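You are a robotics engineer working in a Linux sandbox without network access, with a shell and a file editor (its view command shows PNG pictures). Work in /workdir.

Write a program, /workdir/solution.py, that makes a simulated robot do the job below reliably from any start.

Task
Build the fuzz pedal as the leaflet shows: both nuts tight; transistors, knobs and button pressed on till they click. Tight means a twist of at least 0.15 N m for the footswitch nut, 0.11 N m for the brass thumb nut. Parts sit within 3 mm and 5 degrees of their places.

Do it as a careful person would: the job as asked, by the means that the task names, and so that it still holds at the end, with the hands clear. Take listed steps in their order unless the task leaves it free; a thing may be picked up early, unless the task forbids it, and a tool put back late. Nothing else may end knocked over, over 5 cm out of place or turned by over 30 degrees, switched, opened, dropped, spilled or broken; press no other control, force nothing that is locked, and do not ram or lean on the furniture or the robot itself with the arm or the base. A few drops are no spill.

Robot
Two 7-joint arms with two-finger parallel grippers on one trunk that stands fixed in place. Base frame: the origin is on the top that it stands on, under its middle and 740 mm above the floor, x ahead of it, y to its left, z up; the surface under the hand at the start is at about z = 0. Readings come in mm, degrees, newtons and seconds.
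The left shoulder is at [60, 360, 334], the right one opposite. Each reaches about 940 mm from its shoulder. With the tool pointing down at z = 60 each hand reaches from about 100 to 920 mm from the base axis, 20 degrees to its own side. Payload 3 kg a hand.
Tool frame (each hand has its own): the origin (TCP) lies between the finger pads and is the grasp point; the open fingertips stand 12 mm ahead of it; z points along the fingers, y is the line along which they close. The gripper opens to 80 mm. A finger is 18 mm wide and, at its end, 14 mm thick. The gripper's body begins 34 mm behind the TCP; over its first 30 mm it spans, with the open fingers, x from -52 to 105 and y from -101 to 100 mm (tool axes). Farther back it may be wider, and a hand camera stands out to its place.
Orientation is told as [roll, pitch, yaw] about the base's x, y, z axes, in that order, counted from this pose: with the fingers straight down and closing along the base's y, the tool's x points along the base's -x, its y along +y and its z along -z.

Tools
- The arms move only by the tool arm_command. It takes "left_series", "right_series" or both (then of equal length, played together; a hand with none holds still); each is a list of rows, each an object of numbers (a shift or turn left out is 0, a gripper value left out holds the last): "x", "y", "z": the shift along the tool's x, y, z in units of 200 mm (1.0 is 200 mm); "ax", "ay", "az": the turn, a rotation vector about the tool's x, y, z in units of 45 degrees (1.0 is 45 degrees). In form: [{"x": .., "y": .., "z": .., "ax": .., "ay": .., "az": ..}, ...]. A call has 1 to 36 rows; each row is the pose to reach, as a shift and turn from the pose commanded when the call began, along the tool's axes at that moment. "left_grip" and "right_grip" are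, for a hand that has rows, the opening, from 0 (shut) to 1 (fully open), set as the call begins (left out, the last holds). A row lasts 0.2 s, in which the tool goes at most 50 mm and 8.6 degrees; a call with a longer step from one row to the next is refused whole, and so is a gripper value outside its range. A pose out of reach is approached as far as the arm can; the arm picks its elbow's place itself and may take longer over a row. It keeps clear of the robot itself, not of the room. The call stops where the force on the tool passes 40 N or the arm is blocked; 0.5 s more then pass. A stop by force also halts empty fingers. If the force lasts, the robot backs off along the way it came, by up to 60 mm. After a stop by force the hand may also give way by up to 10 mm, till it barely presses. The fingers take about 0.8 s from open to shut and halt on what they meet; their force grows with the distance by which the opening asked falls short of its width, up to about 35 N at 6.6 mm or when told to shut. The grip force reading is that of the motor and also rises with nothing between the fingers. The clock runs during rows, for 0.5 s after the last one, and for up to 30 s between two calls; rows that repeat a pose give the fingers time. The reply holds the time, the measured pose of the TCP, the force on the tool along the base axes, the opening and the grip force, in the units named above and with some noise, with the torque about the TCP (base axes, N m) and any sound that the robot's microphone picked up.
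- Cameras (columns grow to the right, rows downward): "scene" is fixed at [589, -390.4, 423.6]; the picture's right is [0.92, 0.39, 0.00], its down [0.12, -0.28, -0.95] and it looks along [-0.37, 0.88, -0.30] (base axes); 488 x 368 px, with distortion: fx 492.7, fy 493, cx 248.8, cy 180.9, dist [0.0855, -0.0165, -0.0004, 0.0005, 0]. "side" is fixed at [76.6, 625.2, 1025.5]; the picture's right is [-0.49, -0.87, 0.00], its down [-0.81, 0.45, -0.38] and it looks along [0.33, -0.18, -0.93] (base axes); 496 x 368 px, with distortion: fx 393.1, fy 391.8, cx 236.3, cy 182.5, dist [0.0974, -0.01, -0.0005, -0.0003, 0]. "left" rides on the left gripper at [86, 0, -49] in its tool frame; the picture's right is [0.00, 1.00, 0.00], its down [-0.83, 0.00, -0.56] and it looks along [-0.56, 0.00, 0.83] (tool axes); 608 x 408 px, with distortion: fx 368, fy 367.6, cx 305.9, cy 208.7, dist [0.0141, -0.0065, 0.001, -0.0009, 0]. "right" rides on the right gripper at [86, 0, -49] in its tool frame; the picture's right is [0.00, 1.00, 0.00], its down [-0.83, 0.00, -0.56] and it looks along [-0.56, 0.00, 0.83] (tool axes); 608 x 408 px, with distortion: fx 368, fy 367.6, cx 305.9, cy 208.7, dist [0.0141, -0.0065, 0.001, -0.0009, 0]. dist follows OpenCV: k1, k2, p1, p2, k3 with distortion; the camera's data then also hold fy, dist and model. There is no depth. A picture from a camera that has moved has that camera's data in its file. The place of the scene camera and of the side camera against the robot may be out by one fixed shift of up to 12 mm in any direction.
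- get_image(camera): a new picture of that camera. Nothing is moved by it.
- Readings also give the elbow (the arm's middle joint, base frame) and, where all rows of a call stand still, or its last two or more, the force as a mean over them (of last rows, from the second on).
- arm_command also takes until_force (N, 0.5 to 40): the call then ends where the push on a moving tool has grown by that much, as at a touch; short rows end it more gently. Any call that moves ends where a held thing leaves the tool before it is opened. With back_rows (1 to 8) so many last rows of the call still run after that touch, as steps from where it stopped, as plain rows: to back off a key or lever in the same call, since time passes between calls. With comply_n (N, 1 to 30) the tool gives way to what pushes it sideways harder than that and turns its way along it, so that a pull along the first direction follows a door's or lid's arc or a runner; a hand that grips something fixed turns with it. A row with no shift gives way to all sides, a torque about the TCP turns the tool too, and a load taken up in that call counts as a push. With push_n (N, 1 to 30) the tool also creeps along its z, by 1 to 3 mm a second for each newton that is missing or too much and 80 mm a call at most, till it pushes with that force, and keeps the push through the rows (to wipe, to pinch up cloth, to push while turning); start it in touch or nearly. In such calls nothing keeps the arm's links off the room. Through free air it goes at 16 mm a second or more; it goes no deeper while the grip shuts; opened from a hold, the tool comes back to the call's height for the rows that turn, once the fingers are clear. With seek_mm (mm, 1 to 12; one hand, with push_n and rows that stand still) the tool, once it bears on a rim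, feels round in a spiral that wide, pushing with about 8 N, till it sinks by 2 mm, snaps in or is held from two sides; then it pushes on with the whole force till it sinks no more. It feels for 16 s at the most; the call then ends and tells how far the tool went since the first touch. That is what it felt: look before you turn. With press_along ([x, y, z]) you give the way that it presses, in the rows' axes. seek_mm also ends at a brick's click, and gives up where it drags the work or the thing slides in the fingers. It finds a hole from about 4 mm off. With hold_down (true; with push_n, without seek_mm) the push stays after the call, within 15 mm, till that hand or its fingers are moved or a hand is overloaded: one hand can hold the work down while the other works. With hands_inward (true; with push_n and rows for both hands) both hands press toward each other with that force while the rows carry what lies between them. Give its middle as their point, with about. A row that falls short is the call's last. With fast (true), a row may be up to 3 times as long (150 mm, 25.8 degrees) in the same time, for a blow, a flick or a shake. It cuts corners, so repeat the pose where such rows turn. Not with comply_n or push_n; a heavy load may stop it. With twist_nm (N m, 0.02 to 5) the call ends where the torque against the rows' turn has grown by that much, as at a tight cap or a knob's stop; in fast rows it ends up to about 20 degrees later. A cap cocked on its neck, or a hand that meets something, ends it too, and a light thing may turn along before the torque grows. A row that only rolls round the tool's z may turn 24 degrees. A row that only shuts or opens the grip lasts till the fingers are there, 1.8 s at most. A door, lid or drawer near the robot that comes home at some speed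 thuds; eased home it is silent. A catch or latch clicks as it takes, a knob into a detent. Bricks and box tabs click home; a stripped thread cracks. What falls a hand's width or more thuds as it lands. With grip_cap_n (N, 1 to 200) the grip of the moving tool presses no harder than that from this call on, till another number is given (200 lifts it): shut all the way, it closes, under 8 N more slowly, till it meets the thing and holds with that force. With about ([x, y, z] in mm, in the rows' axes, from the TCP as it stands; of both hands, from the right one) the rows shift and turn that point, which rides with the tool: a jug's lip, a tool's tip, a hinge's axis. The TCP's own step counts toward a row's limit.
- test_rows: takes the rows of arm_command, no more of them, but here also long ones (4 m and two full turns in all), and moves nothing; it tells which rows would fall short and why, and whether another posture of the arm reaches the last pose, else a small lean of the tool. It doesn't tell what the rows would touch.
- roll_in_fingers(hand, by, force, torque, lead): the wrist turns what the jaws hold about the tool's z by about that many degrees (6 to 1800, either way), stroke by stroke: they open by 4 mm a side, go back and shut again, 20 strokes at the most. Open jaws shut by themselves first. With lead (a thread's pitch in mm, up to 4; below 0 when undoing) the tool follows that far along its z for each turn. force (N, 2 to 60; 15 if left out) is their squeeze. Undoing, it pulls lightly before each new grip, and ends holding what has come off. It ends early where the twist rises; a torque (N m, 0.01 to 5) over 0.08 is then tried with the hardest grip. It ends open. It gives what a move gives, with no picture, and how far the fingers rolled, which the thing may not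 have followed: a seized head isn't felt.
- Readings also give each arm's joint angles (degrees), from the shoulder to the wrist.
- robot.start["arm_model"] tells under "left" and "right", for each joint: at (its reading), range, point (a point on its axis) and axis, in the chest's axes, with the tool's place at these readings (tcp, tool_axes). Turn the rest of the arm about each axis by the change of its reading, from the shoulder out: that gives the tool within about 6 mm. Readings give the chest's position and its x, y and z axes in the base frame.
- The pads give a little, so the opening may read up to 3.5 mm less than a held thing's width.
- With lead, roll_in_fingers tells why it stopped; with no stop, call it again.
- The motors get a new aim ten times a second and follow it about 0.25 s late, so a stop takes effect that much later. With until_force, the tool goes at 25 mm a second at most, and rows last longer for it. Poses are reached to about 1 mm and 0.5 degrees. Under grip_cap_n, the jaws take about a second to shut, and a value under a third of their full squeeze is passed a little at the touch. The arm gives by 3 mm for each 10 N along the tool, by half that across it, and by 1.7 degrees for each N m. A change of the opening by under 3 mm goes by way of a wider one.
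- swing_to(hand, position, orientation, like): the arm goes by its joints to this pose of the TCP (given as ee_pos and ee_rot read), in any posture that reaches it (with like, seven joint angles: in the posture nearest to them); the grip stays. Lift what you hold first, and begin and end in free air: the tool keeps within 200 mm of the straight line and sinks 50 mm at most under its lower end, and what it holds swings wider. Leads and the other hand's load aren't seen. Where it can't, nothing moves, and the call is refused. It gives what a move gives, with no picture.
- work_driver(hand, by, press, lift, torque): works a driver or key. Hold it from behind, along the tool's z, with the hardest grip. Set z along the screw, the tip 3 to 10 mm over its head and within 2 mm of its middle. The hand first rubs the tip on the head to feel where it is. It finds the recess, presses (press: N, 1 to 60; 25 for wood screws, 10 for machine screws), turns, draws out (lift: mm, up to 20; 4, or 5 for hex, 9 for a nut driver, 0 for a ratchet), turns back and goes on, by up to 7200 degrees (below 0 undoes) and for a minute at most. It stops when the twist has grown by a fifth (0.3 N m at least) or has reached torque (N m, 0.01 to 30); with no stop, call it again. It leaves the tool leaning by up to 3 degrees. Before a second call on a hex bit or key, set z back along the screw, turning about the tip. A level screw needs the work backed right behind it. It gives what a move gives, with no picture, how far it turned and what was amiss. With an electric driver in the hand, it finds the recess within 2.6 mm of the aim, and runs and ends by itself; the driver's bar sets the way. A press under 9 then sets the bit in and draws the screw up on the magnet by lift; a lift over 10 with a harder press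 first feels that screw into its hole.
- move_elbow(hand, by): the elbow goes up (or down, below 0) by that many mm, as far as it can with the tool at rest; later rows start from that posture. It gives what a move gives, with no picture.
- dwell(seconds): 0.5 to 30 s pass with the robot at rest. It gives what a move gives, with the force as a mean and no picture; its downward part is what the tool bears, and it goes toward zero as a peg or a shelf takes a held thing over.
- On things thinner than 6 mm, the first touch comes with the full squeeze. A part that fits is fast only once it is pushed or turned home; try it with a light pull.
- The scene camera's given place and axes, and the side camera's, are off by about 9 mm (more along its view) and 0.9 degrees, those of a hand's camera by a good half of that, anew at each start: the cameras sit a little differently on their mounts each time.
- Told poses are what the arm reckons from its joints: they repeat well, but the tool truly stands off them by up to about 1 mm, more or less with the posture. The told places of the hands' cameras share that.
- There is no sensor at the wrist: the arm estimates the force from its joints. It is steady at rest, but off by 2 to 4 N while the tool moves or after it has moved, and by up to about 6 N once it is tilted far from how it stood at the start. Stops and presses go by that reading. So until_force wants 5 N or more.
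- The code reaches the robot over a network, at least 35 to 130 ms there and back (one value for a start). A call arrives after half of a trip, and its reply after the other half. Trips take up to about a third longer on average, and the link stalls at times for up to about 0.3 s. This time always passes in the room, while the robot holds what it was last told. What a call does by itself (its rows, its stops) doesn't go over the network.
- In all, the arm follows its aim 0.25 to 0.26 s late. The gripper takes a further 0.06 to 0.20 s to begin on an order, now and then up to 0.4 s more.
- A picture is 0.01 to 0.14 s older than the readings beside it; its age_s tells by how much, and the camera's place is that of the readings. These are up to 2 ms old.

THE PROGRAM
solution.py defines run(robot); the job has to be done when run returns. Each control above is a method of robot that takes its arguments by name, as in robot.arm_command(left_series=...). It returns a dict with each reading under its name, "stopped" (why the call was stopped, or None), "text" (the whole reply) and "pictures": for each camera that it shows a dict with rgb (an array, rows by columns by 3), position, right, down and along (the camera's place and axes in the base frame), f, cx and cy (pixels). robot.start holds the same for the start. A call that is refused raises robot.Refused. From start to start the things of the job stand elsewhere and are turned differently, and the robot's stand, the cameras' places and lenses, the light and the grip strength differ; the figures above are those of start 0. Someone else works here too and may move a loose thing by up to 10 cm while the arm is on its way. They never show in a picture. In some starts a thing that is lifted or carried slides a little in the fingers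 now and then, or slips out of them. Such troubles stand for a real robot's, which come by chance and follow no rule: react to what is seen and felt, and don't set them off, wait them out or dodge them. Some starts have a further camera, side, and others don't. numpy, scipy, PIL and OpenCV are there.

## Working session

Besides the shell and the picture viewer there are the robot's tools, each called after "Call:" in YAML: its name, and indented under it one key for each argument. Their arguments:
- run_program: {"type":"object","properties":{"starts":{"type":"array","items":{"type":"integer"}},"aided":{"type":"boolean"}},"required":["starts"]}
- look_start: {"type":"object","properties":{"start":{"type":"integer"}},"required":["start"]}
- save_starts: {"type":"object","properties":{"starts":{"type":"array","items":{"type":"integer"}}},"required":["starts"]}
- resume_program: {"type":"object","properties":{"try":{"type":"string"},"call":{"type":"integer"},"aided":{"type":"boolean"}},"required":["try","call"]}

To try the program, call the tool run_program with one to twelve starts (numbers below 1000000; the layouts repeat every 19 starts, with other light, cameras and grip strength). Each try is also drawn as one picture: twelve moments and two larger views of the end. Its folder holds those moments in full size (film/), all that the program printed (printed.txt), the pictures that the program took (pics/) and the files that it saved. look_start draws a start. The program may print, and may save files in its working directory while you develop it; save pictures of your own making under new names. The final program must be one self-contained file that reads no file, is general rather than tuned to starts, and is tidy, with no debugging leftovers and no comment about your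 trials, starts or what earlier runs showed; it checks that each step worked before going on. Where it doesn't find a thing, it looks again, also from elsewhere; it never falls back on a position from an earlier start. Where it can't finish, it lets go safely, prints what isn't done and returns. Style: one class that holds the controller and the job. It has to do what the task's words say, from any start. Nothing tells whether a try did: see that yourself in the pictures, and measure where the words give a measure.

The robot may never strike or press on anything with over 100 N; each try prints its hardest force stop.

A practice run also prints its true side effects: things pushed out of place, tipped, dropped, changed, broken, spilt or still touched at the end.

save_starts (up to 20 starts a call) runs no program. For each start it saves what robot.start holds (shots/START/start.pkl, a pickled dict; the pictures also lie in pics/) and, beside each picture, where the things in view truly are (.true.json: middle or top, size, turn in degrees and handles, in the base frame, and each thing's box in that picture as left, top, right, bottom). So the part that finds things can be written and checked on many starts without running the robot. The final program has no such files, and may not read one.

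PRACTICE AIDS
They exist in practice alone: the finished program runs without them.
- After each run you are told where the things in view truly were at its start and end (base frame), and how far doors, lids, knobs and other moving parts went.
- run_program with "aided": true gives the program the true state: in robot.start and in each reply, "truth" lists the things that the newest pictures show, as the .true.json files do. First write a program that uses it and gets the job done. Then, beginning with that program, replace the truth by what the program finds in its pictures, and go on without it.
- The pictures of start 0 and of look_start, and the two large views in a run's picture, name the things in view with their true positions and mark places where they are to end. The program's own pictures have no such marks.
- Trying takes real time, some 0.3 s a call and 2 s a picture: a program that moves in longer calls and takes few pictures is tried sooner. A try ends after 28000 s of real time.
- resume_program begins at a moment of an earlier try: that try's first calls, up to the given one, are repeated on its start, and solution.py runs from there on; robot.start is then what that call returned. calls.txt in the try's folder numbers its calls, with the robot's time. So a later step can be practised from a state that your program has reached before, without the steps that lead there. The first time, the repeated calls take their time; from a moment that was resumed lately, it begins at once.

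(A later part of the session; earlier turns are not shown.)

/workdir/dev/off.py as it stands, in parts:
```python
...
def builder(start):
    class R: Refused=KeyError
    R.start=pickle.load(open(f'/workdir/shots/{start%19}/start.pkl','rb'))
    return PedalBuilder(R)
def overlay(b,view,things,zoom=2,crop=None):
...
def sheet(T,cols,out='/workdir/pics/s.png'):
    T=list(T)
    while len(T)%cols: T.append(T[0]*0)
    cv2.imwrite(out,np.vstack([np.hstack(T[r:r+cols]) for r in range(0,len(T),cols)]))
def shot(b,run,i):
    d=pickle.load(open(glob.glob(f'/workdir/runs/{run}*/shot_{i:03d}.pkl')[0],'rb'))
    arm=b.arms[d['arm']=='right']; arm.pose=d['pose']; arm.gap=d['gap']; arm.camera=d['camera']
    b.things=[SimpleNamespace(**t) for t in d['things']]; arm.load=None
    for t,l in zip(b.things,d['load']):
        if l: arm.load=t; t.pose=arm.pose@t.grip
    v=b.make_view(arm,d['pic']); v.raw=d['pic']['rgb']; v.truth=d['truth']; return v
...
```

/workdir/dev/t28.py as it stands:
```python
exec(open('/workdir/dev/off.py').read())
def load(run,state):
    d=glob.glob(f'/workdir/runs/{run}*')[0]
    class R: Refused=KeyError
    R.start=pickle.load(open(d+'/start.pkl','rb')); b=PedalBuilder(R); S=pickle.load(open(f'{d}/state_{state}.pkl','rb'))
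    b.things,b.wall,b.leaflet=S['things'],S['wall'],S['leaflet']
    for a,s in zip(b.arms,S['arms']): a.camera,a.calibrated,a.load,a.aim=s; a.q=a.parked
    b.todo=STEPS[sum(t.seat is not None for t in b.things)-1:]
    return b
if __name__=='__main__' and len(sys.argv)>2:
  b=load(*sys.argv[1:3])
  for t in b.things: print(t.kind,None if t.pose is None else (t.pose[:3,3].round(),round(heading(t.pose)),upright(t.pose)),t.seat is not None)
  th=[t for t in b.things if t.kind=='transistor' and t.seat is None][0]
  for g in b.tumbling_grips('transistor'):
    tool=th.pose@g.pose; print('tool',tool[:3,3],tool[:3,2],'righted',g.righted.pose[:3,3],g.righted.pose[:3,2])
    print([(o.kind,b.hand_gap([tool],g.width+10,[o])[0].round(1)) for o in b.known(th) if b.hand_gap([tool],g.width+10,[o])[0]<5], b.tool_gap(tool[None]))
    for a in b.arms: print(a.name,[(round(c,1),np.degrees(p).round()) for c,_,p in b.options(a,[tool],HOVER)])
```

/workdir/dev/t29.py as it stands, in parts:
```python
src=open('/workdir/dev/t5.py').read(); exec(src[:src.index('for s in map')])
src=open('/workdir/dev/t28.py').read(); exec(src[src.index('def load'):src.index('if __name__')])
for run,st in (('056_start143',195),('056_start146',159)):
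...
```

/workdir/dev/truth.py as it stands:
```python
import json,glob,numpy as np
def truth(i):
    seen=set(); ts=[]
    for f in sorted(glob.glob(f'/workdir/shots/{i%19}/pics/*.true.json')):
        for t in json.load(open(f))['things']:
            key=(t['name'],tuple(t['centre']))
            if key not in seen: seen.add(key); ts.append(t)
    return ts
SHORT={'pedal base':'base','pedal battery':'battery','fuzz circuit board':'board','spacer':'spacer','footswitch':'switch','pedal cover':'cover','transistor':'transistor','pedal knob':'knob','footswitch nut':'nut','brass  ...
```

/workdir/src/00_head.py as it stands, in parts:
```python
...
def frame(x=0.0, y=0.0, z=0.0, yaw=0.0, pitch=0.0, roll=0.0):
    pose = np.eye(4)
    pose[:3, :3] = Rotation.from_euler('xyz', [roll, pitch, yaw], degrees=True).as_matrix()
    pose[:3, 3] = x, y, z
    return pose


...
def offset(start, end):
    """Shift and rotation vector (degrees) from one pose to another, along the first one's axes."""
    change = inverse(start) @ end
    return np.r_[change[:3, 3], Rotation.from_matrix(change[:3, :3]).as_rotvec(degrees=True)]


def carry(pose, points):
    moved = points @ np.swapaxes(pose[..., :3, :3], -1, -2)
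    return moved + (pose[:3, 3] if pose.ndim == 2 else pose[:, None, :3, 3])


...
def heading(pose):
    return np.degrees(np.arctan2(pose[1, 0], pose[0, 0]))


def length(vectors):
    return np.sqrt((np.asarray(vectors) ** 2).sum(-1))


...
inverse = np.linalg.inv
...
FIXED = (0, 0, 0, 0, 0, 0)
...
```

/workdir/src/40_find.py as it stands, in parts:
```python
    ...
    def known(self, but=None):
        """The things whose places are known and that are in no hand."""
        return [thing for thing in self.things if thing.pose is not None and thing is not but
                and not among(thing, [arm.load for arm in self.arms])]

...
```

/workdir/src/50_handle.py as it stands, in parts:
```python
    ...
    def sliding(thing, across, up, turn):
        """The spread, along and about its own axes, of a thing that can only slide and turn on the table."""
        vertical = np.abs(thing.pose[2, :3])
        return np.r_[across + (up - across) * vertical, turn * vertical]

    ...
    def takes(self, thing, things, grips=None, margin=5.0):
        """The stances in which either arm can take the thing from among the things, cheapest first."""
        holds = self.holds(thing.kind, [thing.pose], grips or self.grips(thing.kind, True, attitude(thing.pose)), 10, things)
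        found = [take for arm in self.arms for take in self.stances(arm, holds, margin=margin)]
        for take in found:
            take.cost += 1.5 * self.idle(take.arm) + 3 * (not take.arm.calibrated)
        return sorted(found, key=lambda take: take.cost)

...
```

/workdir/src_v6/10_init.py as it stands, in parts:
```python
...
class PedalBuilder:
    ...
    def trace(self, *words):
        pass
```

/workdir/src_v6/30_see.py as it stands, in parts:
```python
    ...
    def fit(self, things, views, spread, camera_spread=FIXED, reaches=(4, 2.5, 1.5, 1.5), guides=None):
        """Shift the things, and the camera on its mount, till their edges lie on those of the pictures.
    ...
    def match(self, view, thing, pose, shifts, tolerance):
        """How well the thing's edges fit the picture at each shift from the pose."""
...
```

View /workdir/pics/a.png

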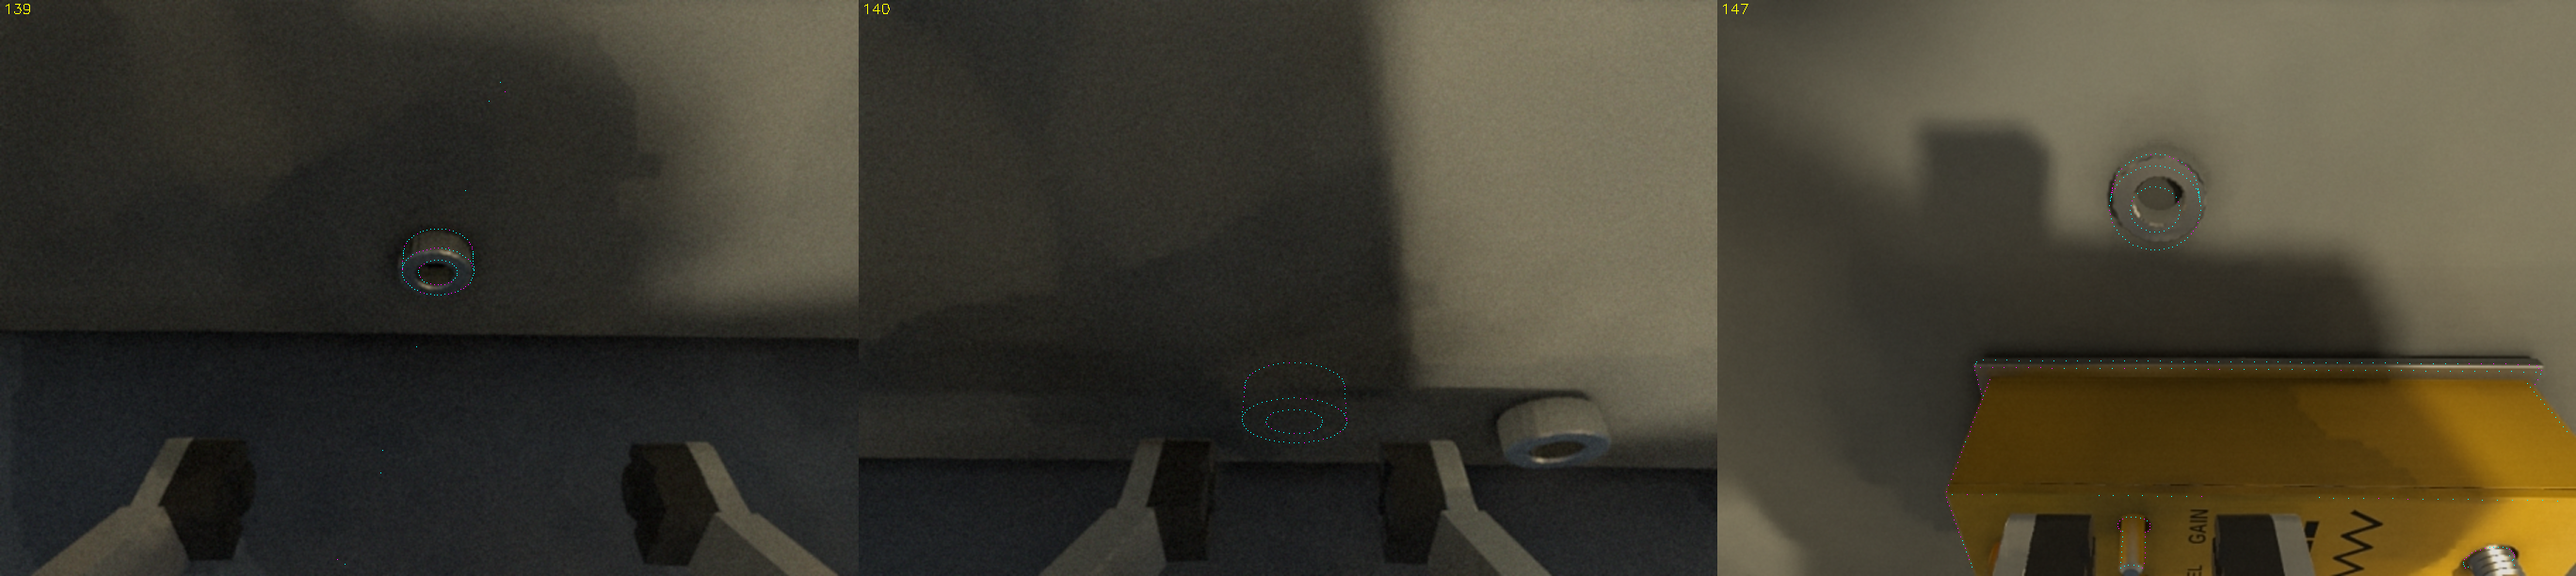

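```bash
cd /workdir && cat > dev/t36.py <<'EOF'
exec(open('/workdir/dev/off.py').read())
import re,collections
R=collections.defaultdict(list)
for d in sorted(glob.glob('/workdir/runs/056_start*')):
    run=d.split('/')[-1]; b=builder(int(run.split('start')[1])); prev=None
    for l in open(d+'/trace.txt'):
        m=re.match(r'\[\d+s #\d+ p(\d+)\] locate ([a-z ]+) ([\d.]+) (\d+)',l)
        if not m: continue
        i,kind,sh=int(m[1]),m[2],float(m[3])
        if prev and prev[:2]==(i-1,kind):
            v0=shot(b,run,i-1); v=shot(b,run,i); v0.load=v.load
            th=min([t for t in b.known() if t.kind==kind],key=lambda t:length(t.pose[:2,3]-v.tool[:2,3]))
            s,c=b.fit([th],[v0,v],b.sliding(th,3,.5,3),reaches=(5,3,2,1.5,1.5)); s1,c1=b.fit([th],[v],FIXED,reaches=(1.5,))
            R[kind].append((round(float(s1),2),c1,round(float(s),2),prev[2],run[-3:],i)); prev=None
        else: prev=(i,kind,sh)
for k,r in R.items(): print(k,len(r),'median',np.median([x[0] for x in r]),'mincount',min(x[1] for x in r),sorted(r)[:5])
EOF
python dev/t36.py
```

```text
knob 28 median 0.67 mincount 120 [(0.4, 123, 0.59, 0.74, '141', 195), (0.48, 124, 0.59, 0.64, '136', 201), (0.54, 123, 0.67, 0.79, '135', 188), (0.55, 123, 0.64, 0.71, '135', 203), (0.55, 123, 0.67, 0.72, '140', 208)]
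battery 15 median 0.83 mincount 98 [(0.76, 98, 0.8, 0.86, '145', 33), (0.77, 98, 0.82, 0.88, '138', 38), (0.78, 98, 0.83, 0.9, '139', 23), (0.8, 98, 0.82, 0.89, '146', 33), (0.81, 98, 0.78, 1.0, '143', 38)]
base 64 median 0.735 mincount 16 [(0.2, 346, 0.61, 0.81, '141', 36), (0.25, 306, 0.6, 0.78, '135', 88), (0.36, 66, 0.68, 0.77, '141', 64), (0.42, 377, 0.69, 0.82, '136', 45), (0.46, 398, 0.69, 0.82, '139', 26)]
board 36 median 0.73 mincount 248 [(0.26, 453, 0.59, 0.88, '141', 48), (0.39, 447, 0.71, 0.91, '139', 46), (0.42, 415, 0.61, 0.8, '141', 53), (0.42, 444, 0.6, 0.73, '140', 61), (0.43, 294, 0.71, 0.82, '134', 49)]
transistor 29 median 0.69 mincount 57 [(0.0, 59, 0.49, 0.97, '139', 48), (0.01, 59, 0.46, 0.92, '140', 51), (0.4, 59, 0.58, 0.77, '140', 58), (0.41, 57, 0.62, 0.92, '146', 60), (0.47, 59, 0.69, 0.88, '139', 43)]
spacer 21 median 0.87 mincount 91 [(0.25, 94, 0.61, 0.98, '141', 61), (0.42, 94, 0.68, 0.87, '138', 60), (0.62, 95, 0.69, 0.8, '134', 62), (0.73, 94, 0.85, 0.97, '135', 79), (0.77, 94, 0.85, 0.95, '138', 66)]
footswitch 11 median 0.58 mincount 200 [(0.47, 203, 0.55, 0.68, '134', 74), (0.49, 200, 0.62, 0.77, '138', 72), (0.52, 200, 0.58, 0.61, '135', 85), (0.52, 228, 0.61, 0.75, '134', 71), (0.57, 203, 0.6, 0.67, '145', 72)]
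cover 55 median 0.79 mincount 81 [(0.08, 124, 0.52, 0.89, '140', 219), (0.25, 126, 0.64, 0.89, '145', 118), (0.37, 95, 0.75, 0.93, '135', 214), (0.38, 97, 0.7, 0.95, '135', 206), (0.51, 247, 0.73, 0.89, '136', 76)]
thumb nut 12 median 0.61 mincount 94 [(0.3, 94, 0.53, 0.77, '138', 84), (0.32, 94, 0.61, 0.88, '134', 86), (0.43, 94, 0.66, 0.92, '145', 87), (0.47, 94, 0.71, 0.92, '145', 84), (0.61, 94, 0.54, 0.62, '141', 79)]
footswitch nut 17 median 0.59 mincount 99 [(0.26, 137, 0.44, 0.64, '134', 140), (0.31, 136, 0.49, 0.7, '138', 141), (0.46, 137, 0.53, 0.58, '138', 138), (0.47, 135, 0.63, 0.79, '141', 133), (0.52, 136, 0.6, 0.78, '141', 136)]
button 9 median 0.68 mincount 101 [(0.31, 102, 0.61, 0.9, '140', 216), (0.49, 101, 0.69, 0.9, '141', 203), (0.59, 101, 0.71, 0.82, '135', 211), (0.61, 101, 0.77, 0.9, '134', 205), (0.68, 101, 0.78, 0.92, '136', 209)]
```

```bash
cd /workdir && cat > dev/t37.py <<'EOF'
src=open('/workdir/dev/t28.py').read(); exec(src[:src.index('if __name__')])
for st in (97,651):
    b=load('056_start145',st); print(st,b.wall)
    for t in b.things: print(' ',t.kind,None if t.pose is None else (t.pose[:3,3].round(),round(heading(t.pose))),t.seat is not None)
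    th=[t for t in b.things if t.kind=='button'][0]
    print([(round(t.cost,1),t.arm.name,offset(np.eye(4),t.tool).round()) for t in b.takes(th,b.known(th))[:6]])
    print([(round(t.cost,1),t.arm.name,offset(np.eye(4),t.tool).round()) for t in b.takes(th,[])[:6]])
EOF
python dev/t37.py
```

```text
97 546.0
  base (array([321., 201.,  -1.]), 5) True
  battery (array([351., 203.,   5.]), 5) True
  board (array([178., -21.,   0.]), -15) False
  transistor (array([454.,  96.,   0.]), 0) False
  transistor (array([302., -33.,   0.]), 0) False
  spacer (array([293.,  14.,   0.]), 0) False
  spacer (array([401., 100.,   0.]), 0) False
  footswitch (array([138., 162.,   0.]), 32) False
  cover (array([379., 337.,   0.]), -11) False
  thumb nut (array([300., 414.,   0.]), 0) False
  footswitch nut (array([371., 487.,   0.]), 0) False
  knob (array([454., 151.,   0.]), 0) False
  knob (array([226.,  61.,   0.]), 0) False
  button (array([168., 347.,   0.]), 0) False
  guitar knob (array([ 301., -135.,    0.]), 0) False
  guitar knob (array([ 365., -135.,    0.]), 0) False
  guitar knob (array([ 235., -136.,    0.]), 0) False
  guitar switch tip (array([ 436., -136.,    0.]), 0) False
[]
[(np.float64(20.8), 'right', array([ 177.,  344.,   19.,  -16., -124.,   -9.])), (np.float64(20.8), 'left', array([ 177.,  347.,   19.,   -0., -125.,   -0.])), (np.float64(21.1), 'left', array([ 175.,  347.,   19.,   -0., -125.,   -0.])), (np.float64(21.3), 'right', array([ 175.,  345.,   19.,  -16., -124.,   -9.])), (np.float64(22.1), 'left', array([ 177.,  344.,   19.,  -16., -124.,   -9.])), (np.float64(22.7), 'left', array([ 175.,  345.,   19.,  -16., -124.,   -9.]))]
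651 546.0
  base (array([281., 257.,  -1.]), 66) True
  battery (array([293., 284.,   5.]), 66) True
  board (array([292., 282.,  25.]), 66) True
  transistor (array([297., 260.,  27.]), 66) True
  transistor (array([272., 271.,  27.]), 66) True
  spacer (array([310., 321.,  27.]), -144) True
  spacer (array([276., 244.,  27.]), -114) True
  footswitch (array([256., 200.,  17.]), -114) True
  cover (array([281., 257.,   5.]), 66) True
  thumb nut (array([310., 321.,  48.]), 66) True
  footswitch nut (array([256., 200.,  48.]), 66) True
  knob (array([310., 286.,  50.]), 66) True
  knob (array([283., 298.,  50.]), 66) True
  button (array([168., 347.,   0.]), 0) False
  guitar knob (array([ 301., -135.,    0.]), 0) False
  guitar knob (array([ 365., -135.,    0.]), 0) False
  guitar knob (array([ 235., -136.,    0.]), 0) False
  guitar switch tip (array([ 436., -136.,    0.]), 0) False
[]
[(np.float64(20.8), 'right', array([ 177.,  344.,   19.,  -16., -124.,   -9.])), (np.float64(20.8), 'left', array([ 177.,  347.,   19.,   -0., -125.,   -0.])), (np.float64(21.1), 'left', array([ 175.,  347.,   19.,   -0., -125.,   -0.])), (np.float64(21.3), 'right', array([ 175.,  345.,   19.,  -16., -124.,   -9.])), (np.float64(22.1), 'left', array([ 177.,  344.,   19.,  -16., -124.,   -9.])), (np.float64(22.7), 'left', array([ 175.,  345.,   19.,  -16., -124.,   -9.]))]
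```

```bash
cd /workdir && cat > dev/t38.py <<'EOF'
exec(open('/workdir/dev/off.py').read())
T=[]
for run,i,kind in [('141',36,'base'),('135',88,'base'),('141',48,'board'),('139',48,'transistor'),('140',51,'transistor'),('141',61,'spacer'),('140',219,'cover'),('145',118,'cover'),('138',84,'thumb nut'),('134',86,'thumb nut'),('138',141,'footswitch nut'),('140',216,'button')]:
    b=builder(int(run)); run='056_start'+run; v0=shot(b,run,i-1); v=shot(b,run,i); v0.load=v.load
    th=min([t for t in b.known() if t.kind==kind],key=lambda t:length(t.pose[:2,3]-v.tool[:2,3]))
    s,c=b.fit([th],[v0,v],b.sliding(th,3,.5,3),reaches=(5,3,2,1.5,1.5)); p=th.pose
    T.append(overlay(b,v,[th],1))
    s1,c1=b.fit([th],[v],b.sliding(th,3,.5,3),reaches=(8,5,3,2,1.5,1.5)); print(run,i,kind,round(s,2),round(s1,2),offset(p,th.pose))
sheet(T,4)
EOF
python dev/t38.py; grep -A6 "p48\] locate" runs/056_start139/trace.txt | cut -c1-170;  grep -A6 "p51\] locate" runs/056_start140/trace.txt | cut -c1-170; grep -A6 "p219\] locate" runs/056_start140/trace.txt | cut -c1-170
```

```text
056_start141 36 base 0.61 0.73 [-0.24  0.61 -0.27 -0.   -0.   -0.24]
056_start135 88 base 0.6 0.73 [-0.5  -0.57 -0.18 -0.   -0.   -0.22]
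056_start141 48 board 0.59 0.75 [ 0.24  0.96  0.19 -0.   -0.    0.17]
056_start139 48 transistor 0.49 0.0 [ 0.01 -0.02  0.    0.    0.    0.  ]
056_start140 51 transistor 0.46 0.02 [ 0.02 -0.19 -0.    0.   -0.   -0.  ]
056_start141 61 spacer 0.61 0.91 [ 0.46  0.89  0.22 -0.   -0.   -0.  ]
056_start140 219 cover 0.52 0.86 [-1.02 -0.89 -0.12  0.   -0.   -0.13]
056_start145 118 cover 0.64 0.88 [ 0.02  0.6   0.06  0.   -0.    0.05]
056_start138 84 thumb nut 0.53 0.61 [ 0.89  0.07  0.07 -0.   -0.   -0.  ]
056_start134 86 thumb nut 0.61 0.74 [ 0.08 -0.63  0.13  0.   -0.    0.  ]
056_start138 141 footswitch nut 0.49 0.59 [ 0.73  0.2   0.04  0.   -0.    0.  ]
056_start140 216 button 0.61 0.69 [ 0.89 -0.16  0.18 -0.    0.   -0.01]
[212s #124 p48] locate transistor 0.49 118 [ 0.08  0.01 -0.06 -0.   -0.   -0.  ]
[215s #126 p48] gripped [ 0.29 -0.83 -0.    0.    0.    0.  ] 0.00 [-1.5  3.2  2.7]
[216s #127 p48] SETBACK the fingers did not close on the transistor
[223s #133 p50] survey 2 ['r', 'r'] [ 0  0 45]
[243s #147 p56] swing ended elsewhere right [  76.   -7.  -21. -140.  -24.  114.    9.] [  68.   -6.  -14. -140.  -23.  114.    8.]
[267s #161 p61] swing ended elsewhere right [ 20.  12.  29. -89. -27.  97.  -3.] [ 23.  12.  25. -89. -26.  98.  -4.]
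[278s #169 p64] swing ended elsewhere right [  37.   -2.   -4. -100.    3.   93.   47.] [  41.   -2.   -7. -100.    3.   93.   47.]
[228s #133 p51] locate transistor 0.46 118 [-0.   -0.01 -0.   -0.    0.   -0.  ]
[230s #135 p51] gripped [-0.17  0.06  0.1  -0.1   0.2   0.1 ] 0.00 [-0.1  0.3  1.4]
[232s #136 p51] SETBACK the fingers did not close on the transistor
[236s #139 p51] swing ended elsewhere right [  38.   -5.   12. -137.    2.  124.   49.] [  44.   -5.    7. -137.    2.  124.   49.]
[250s #150 p56] survey 5 ['r', 'r', 'r', 'r', 'l'] [ 0  0  1 15 39 35]
[250s #150 p56] found transistor 0.91 [287.64  -6.16   0.  ] 0.00 True
[250s #150 p56] pick transistor left 3.58 [  0.    0.   18.5   0.  180.    0. ]
[1342s #871 p219] locate cover 0.53 403 [ 0.07  0.27  0.12  0.   -0.    0.19]
[1342s #871 p219] grip button 0.40 0.00 0.51 [-0.03 -0.01  0.46  0.   -0.25 -0.  ]
[1343s #872 p219] over [ -0.08   0.13 -12.36   0.2    0.     0.2 ]
[1344s #873 p219] down 7 [-0.71  0.22 -9.46  0.2   0.    0.2 ] [ 0.4 -1.6  3.7]
[1345s #874 p219] down 13 [-0.29  0.07 -9.16  0.1   0.    0.2 ] [ 0.5 -2.6  2.1]
[1348s #877 p219] down 7 [ 0.44  1.33 -9.57 -0.2   0.    0.1 ] [0.8 0.  3.9]
[1349s #878 p219] down 13 [ 0.08  0.98 -9.46 -0.2   0.    0.1 ] [ 0.8 -0.1  5. ]
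```

View /workdir/pics/s.png

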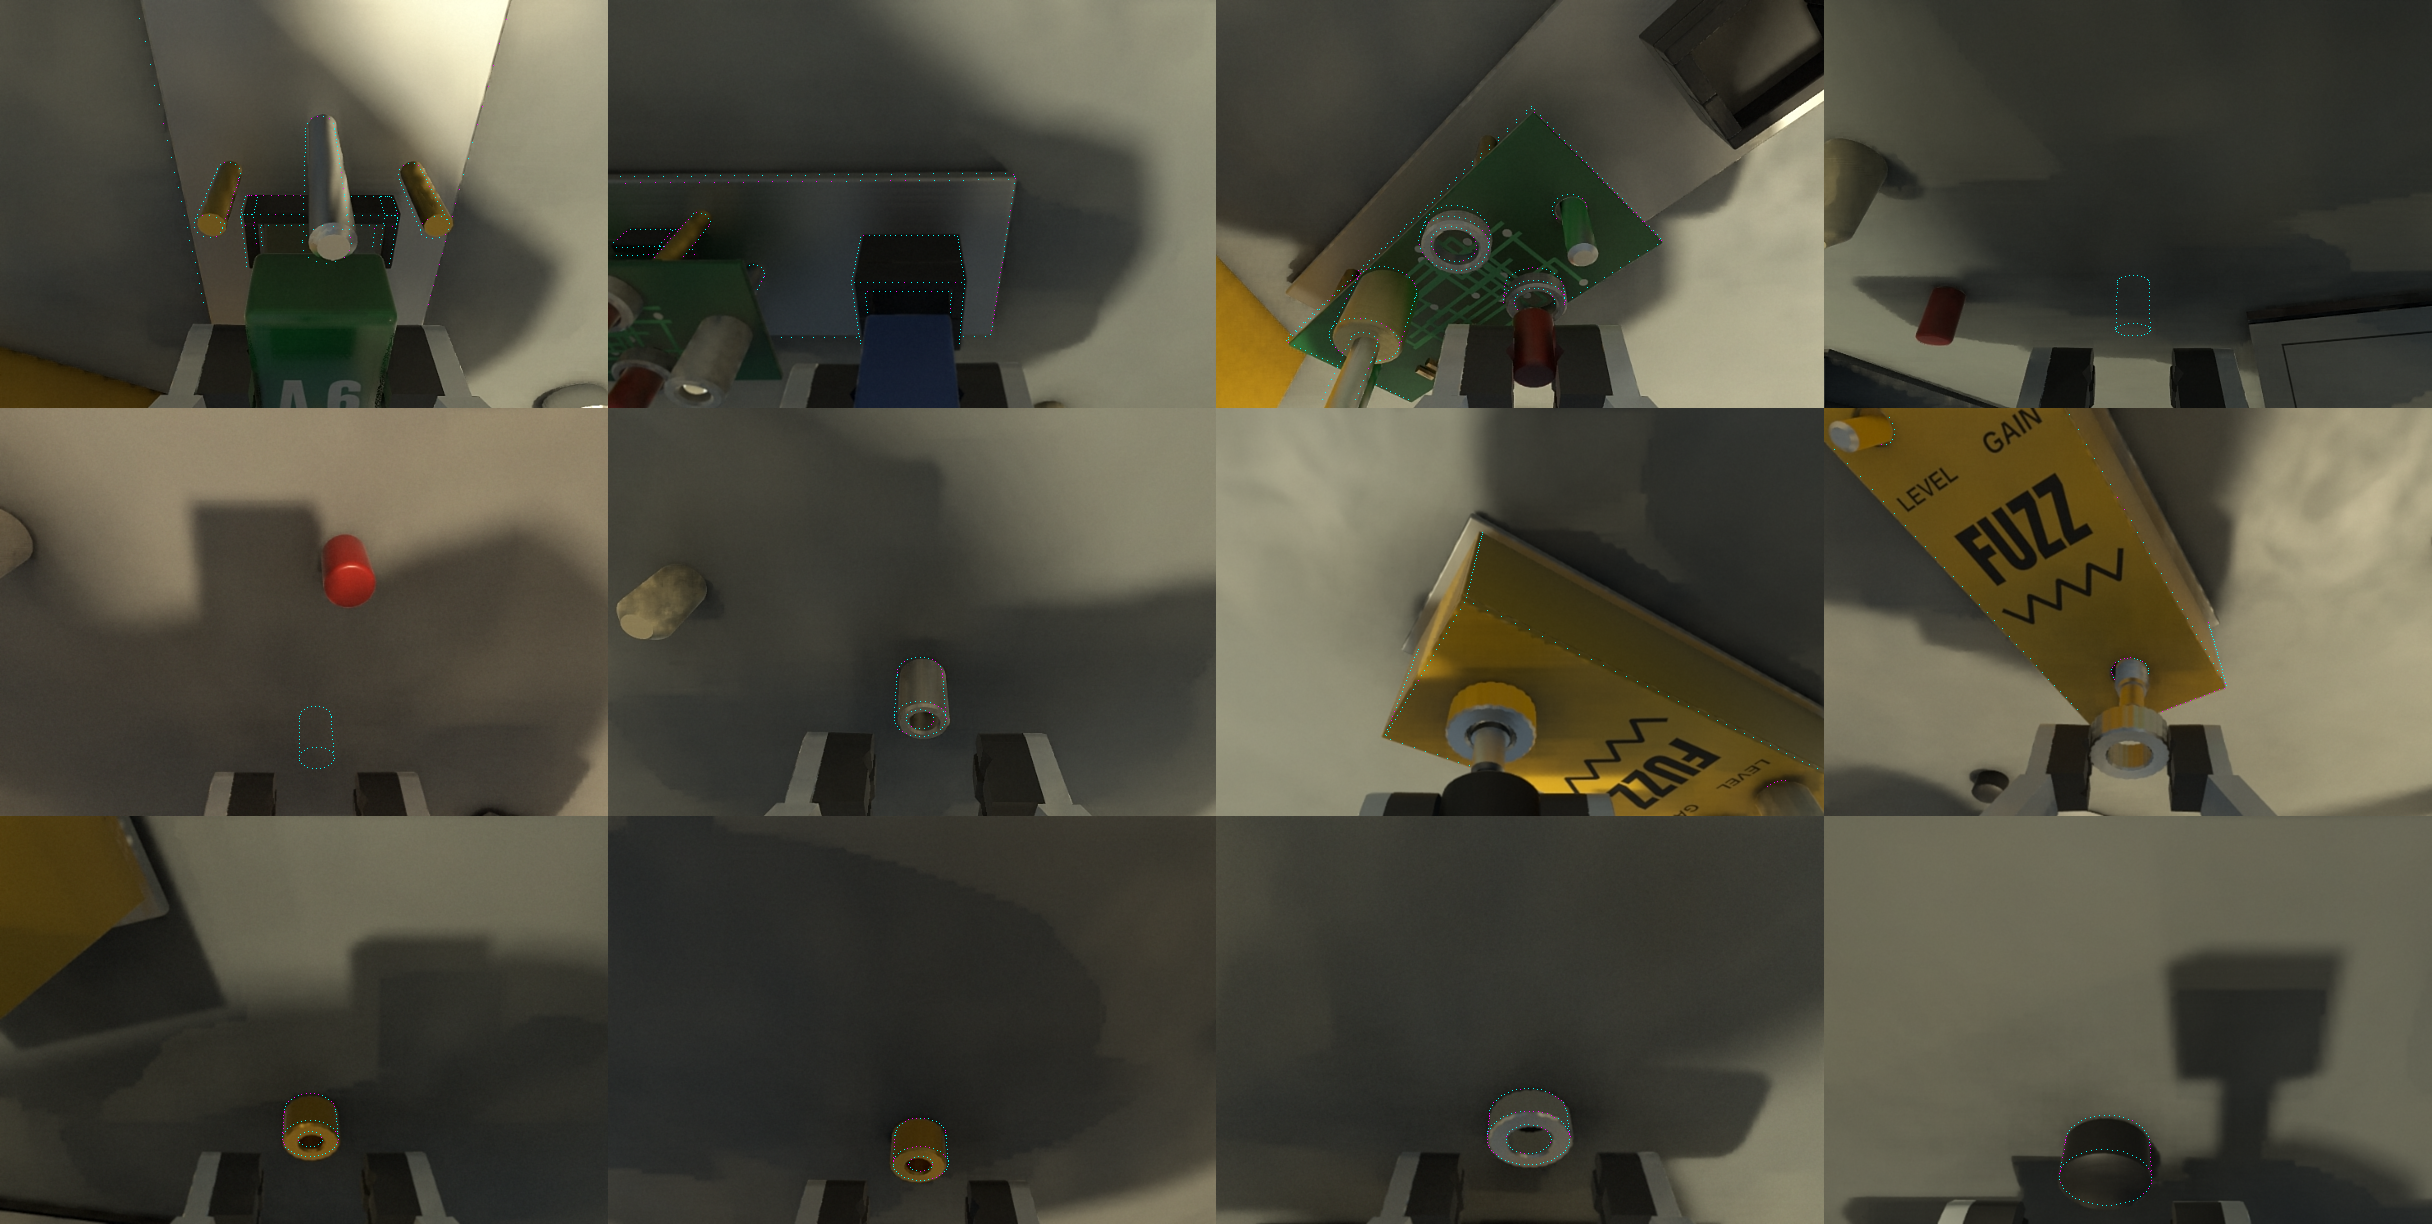

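```bash
cd /workdir && cat > dev/t39.py <<'EOF'
exec(open('/workdir/dev/off.py').read())
import re,collections
R=collections.defaultdict(list)
for d in sorted(glob.glob('/workdir/runs/056_start*')):
    run=d.split('/')[-1]; b=builder(int(run.split('start')[1])); prev=None; L=open(d+'/trace.txt').read().split('\n')
    for n,l in enumerate(L):
        m=re.match(r'\[\d+s #\d+ p(\d+)\] locate ([a-z ]+) ([\d.]+) (\d+)',l)
        if not m: continue
        i,kind,sh=int(m[1]),m[2],float(m[3])
        if prev and prev[:2]==(i-1,kind):
            v0=shot(b,run,i-1); v=shot(b,run,i); v0.load=v.load
            th=min([t for t in b.known() if t.kind==kind],key=lambda t:length(t.pose[:2,3]-v.tool[:2,3]))
            if th.seat is not None: th.pose=frame(z=th.seat[2,3]-th.pose[2,3])@th.pose
            s,c=b.fit([th],[v0,v],b.sliding(th,3,.5,3),reaches=(5,3,2,1.5,1.5)); p=th.pose
            s1,c1=b.fit([th],[v],b.sliding(th,1.5,.1,1),reaches=(6,4,2.5,1.5,1.5))
            pt=(inverse(p)@v.tool)[:3,3]*(1,1,0); sh=(carry(th.pose,pt)-carry(p,pt))@v.tool[:3,:3]
            downs=0
            for x in L[n+1:n+40]:
                if 'locate' in x or 'saved' in x: break
                downs+=' down 7' in x or ' down 9' in x
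            R[kind].append((round(float(s1),2),c1,round(float(s),2),sh[:2].round(1).tolist(),downs,run[-3:],i)); prev=None
        else: prev=(i,kind,sh)
for k,r in R.items():
    print(k,len(r),'median',np.median([x[0] for x in r]),sorted(r)[:3]); print('    big',[x for x in r if length(x[3])>.7 or x[4]>1])
EOF
python dev/t39.py
```

```text
knob 28 median 0.71 [(0.43, 123, 0.59, [-0.1, -0.0], 0, '141', 195), (0.55, 123, 0.64, [-0.0, -0.0], 0, '135', 203), (0.62, 123, 0.67, [-0.0, -0.0], 0, '135', 191)]
    big [(0.65, 124, 0.67, [-0.3, -0.7], 0, '140', 208)]
battery 15 median 0.83 [(0.77, 98, 0.8, [-0.0, 0.0], 0, '145', 33), (0.77, 98, 0.83, [0.0, -0.0], 0, '139', 23), (0.8, 98, 0.82, [-0.1, 0.1], 0, '138', 38)]
    big []
base 64 median 0.77 [(0.54, 92, 0.78, [0.0, -0.2], 1, '134', 83), (0.57, 83, 0.69, [-0.4, 0.4], 1, '138', 81), (0.58, 82, 0.79, [-0.3, 0.3], 1, '136', 82)]
    big [(0.74, 360, 0.68, [-0.8, -0.1], 1, '136', 45), (0.69, 65, 0.83, [-0.8, 1.0], 1, '139', 32), (0.69, 353, 0.59, [-0.8, 0.9], 1, '145', 64), (0.84, 320, 0.77, [-0.0, -0.0], 11, '145', 70)]
board 36 median 0.75 [(0.6, 441, 0.59, [-0.4, -0.1], 1, '140', 61), (0.61, 250, 0.71, [0.3, 0.4], 1, '145', 53), (0.64, 418, 0.61, [0.3, 0.7], 1, '141', 53)]
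    big [(0.73, 449, 0.59, [-0.9, 0.5], 4, '141', 48), (0.64, 418, 0.61, [0.3, 0.7], 1, '141', 53)]
transistor 29 median 0.79 [(0.0, 59, 0.49, [-0.0, -0.0], 0, '139', 48), (0.01, 59, 0.46, [0.0, -0.0], 0, '140', 51), (0.39, 59, 0.58, [0.0, -0.0], 0, '140', 58)]
    big [(0.9, 59, 0.76, [-1.2, -0.1], 0, '134', 46), (0.79, 59, 0.7, [-0.7, 0.3], 0, '135', 44), (0.77, 59, 0.67, [-1.2, -0.0], 0, '138', 55), (0.89, 59, 0.69, [-1.1, 0.1], 0, '139', 43), (0.79, 59, 0.62, [-1.0, -0.1], 0, '143', 67)]
spacer 21 median 0.9 [(0.79, 94, 0.85, [-0.1, -0.0], 0, '138', 66), (0.81, 95, 0.86, [-0.1, -0.1], 0, '137', 60), (0.82, 94, 0.86, [-0.0, -0.1], 0, '135', 73)]
    big [(0.83, 95, 0.69, [1.1, 0.4], 0, '134', 62), (0.87, 94, 0.61, [-0.7, 0.9], 0, '141', 61)]
footswitch 11 median 0.61 [(0.49, 200, 0.58, [-0.2, 0.0], 0, '135', 85), (0.54, 228, 0.61, [-0.2, -0.2], 0, '134', 71), (0.59, 203, 0.64, [-0.0, 0.0], 0, '136', 70)]
    big [(0.62, 203, 0.55, [-0.8, -0.3], 0, '134', 74)]
cover 55 median 0.85 [(0.56, 246, 0.73, [0.1, -0.1], 0, '136', 76), (0.64, 96, 0.69, [0.9, 0.3], 1, '135', 206), (0.71, 154, 0.84, [-0.7, 0.3], 1, '141', 139)]
    big [(0.64, 96, 0.69, [0.9, 0.3], 1, '135', 206), (0.93, 116, 0.9, [-0.0, 0.1], 2, '138', 144), (0.8, 199, 0.53, [0.3, -1.1], 6, '140', 219), (0.71, 154, 0.84, [-0.7, 0.3], 1, '141', 139)]
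thumb nut 12 median 0.76 [(0.61, 94, 0.53, [-1.0, 0.1], 0, '138', 84), (0.65, 94, 0.74, [-0.1, 0.0], 0, '144', 84), (0.67, 94, 0.54, [0.0, -0.0], 0, '141', 79)]
    big [(0.73, 94, 0.61, [-0.3, -0.7], 0, '134', 86), (0.61, 94, 0.53, [-1.0, 0.1], 0, '138', 84), (0.85, 94, 0.71, [1.2, 0.1], 0, '145', 84), (0.97, 94, 0.66, [0.2, 0.7], 0, '145', 87)]
footswitch nut 17 median 0.61 [(0.33, 137, 0.44, [0.4, -0.3], 0, '134', 140), (0.47, 137, 0.53, [-0.2, -0.4], 0, '138', 138), (0.55, 136, 0.49, [-0.8, 0.1], 0, '138', 141)]
    big [(0.55, 136, 0.49, [-0.8, 0.1], 0, '138', 141)]
button 9 median 0.74 [(0.61, 101, 0.77, [0.0, 0.2], 0, '134', 205), (0.69, 102, 0.78, [-0.0, -0.0], 0, '136', 30), (0.71, 101, 0.71, [-0.1, -0.2], 0, '135', 211)]
    big [(0.71, 102, 0.61, [-1.0, -0.1], 0, '140', 216)]
```

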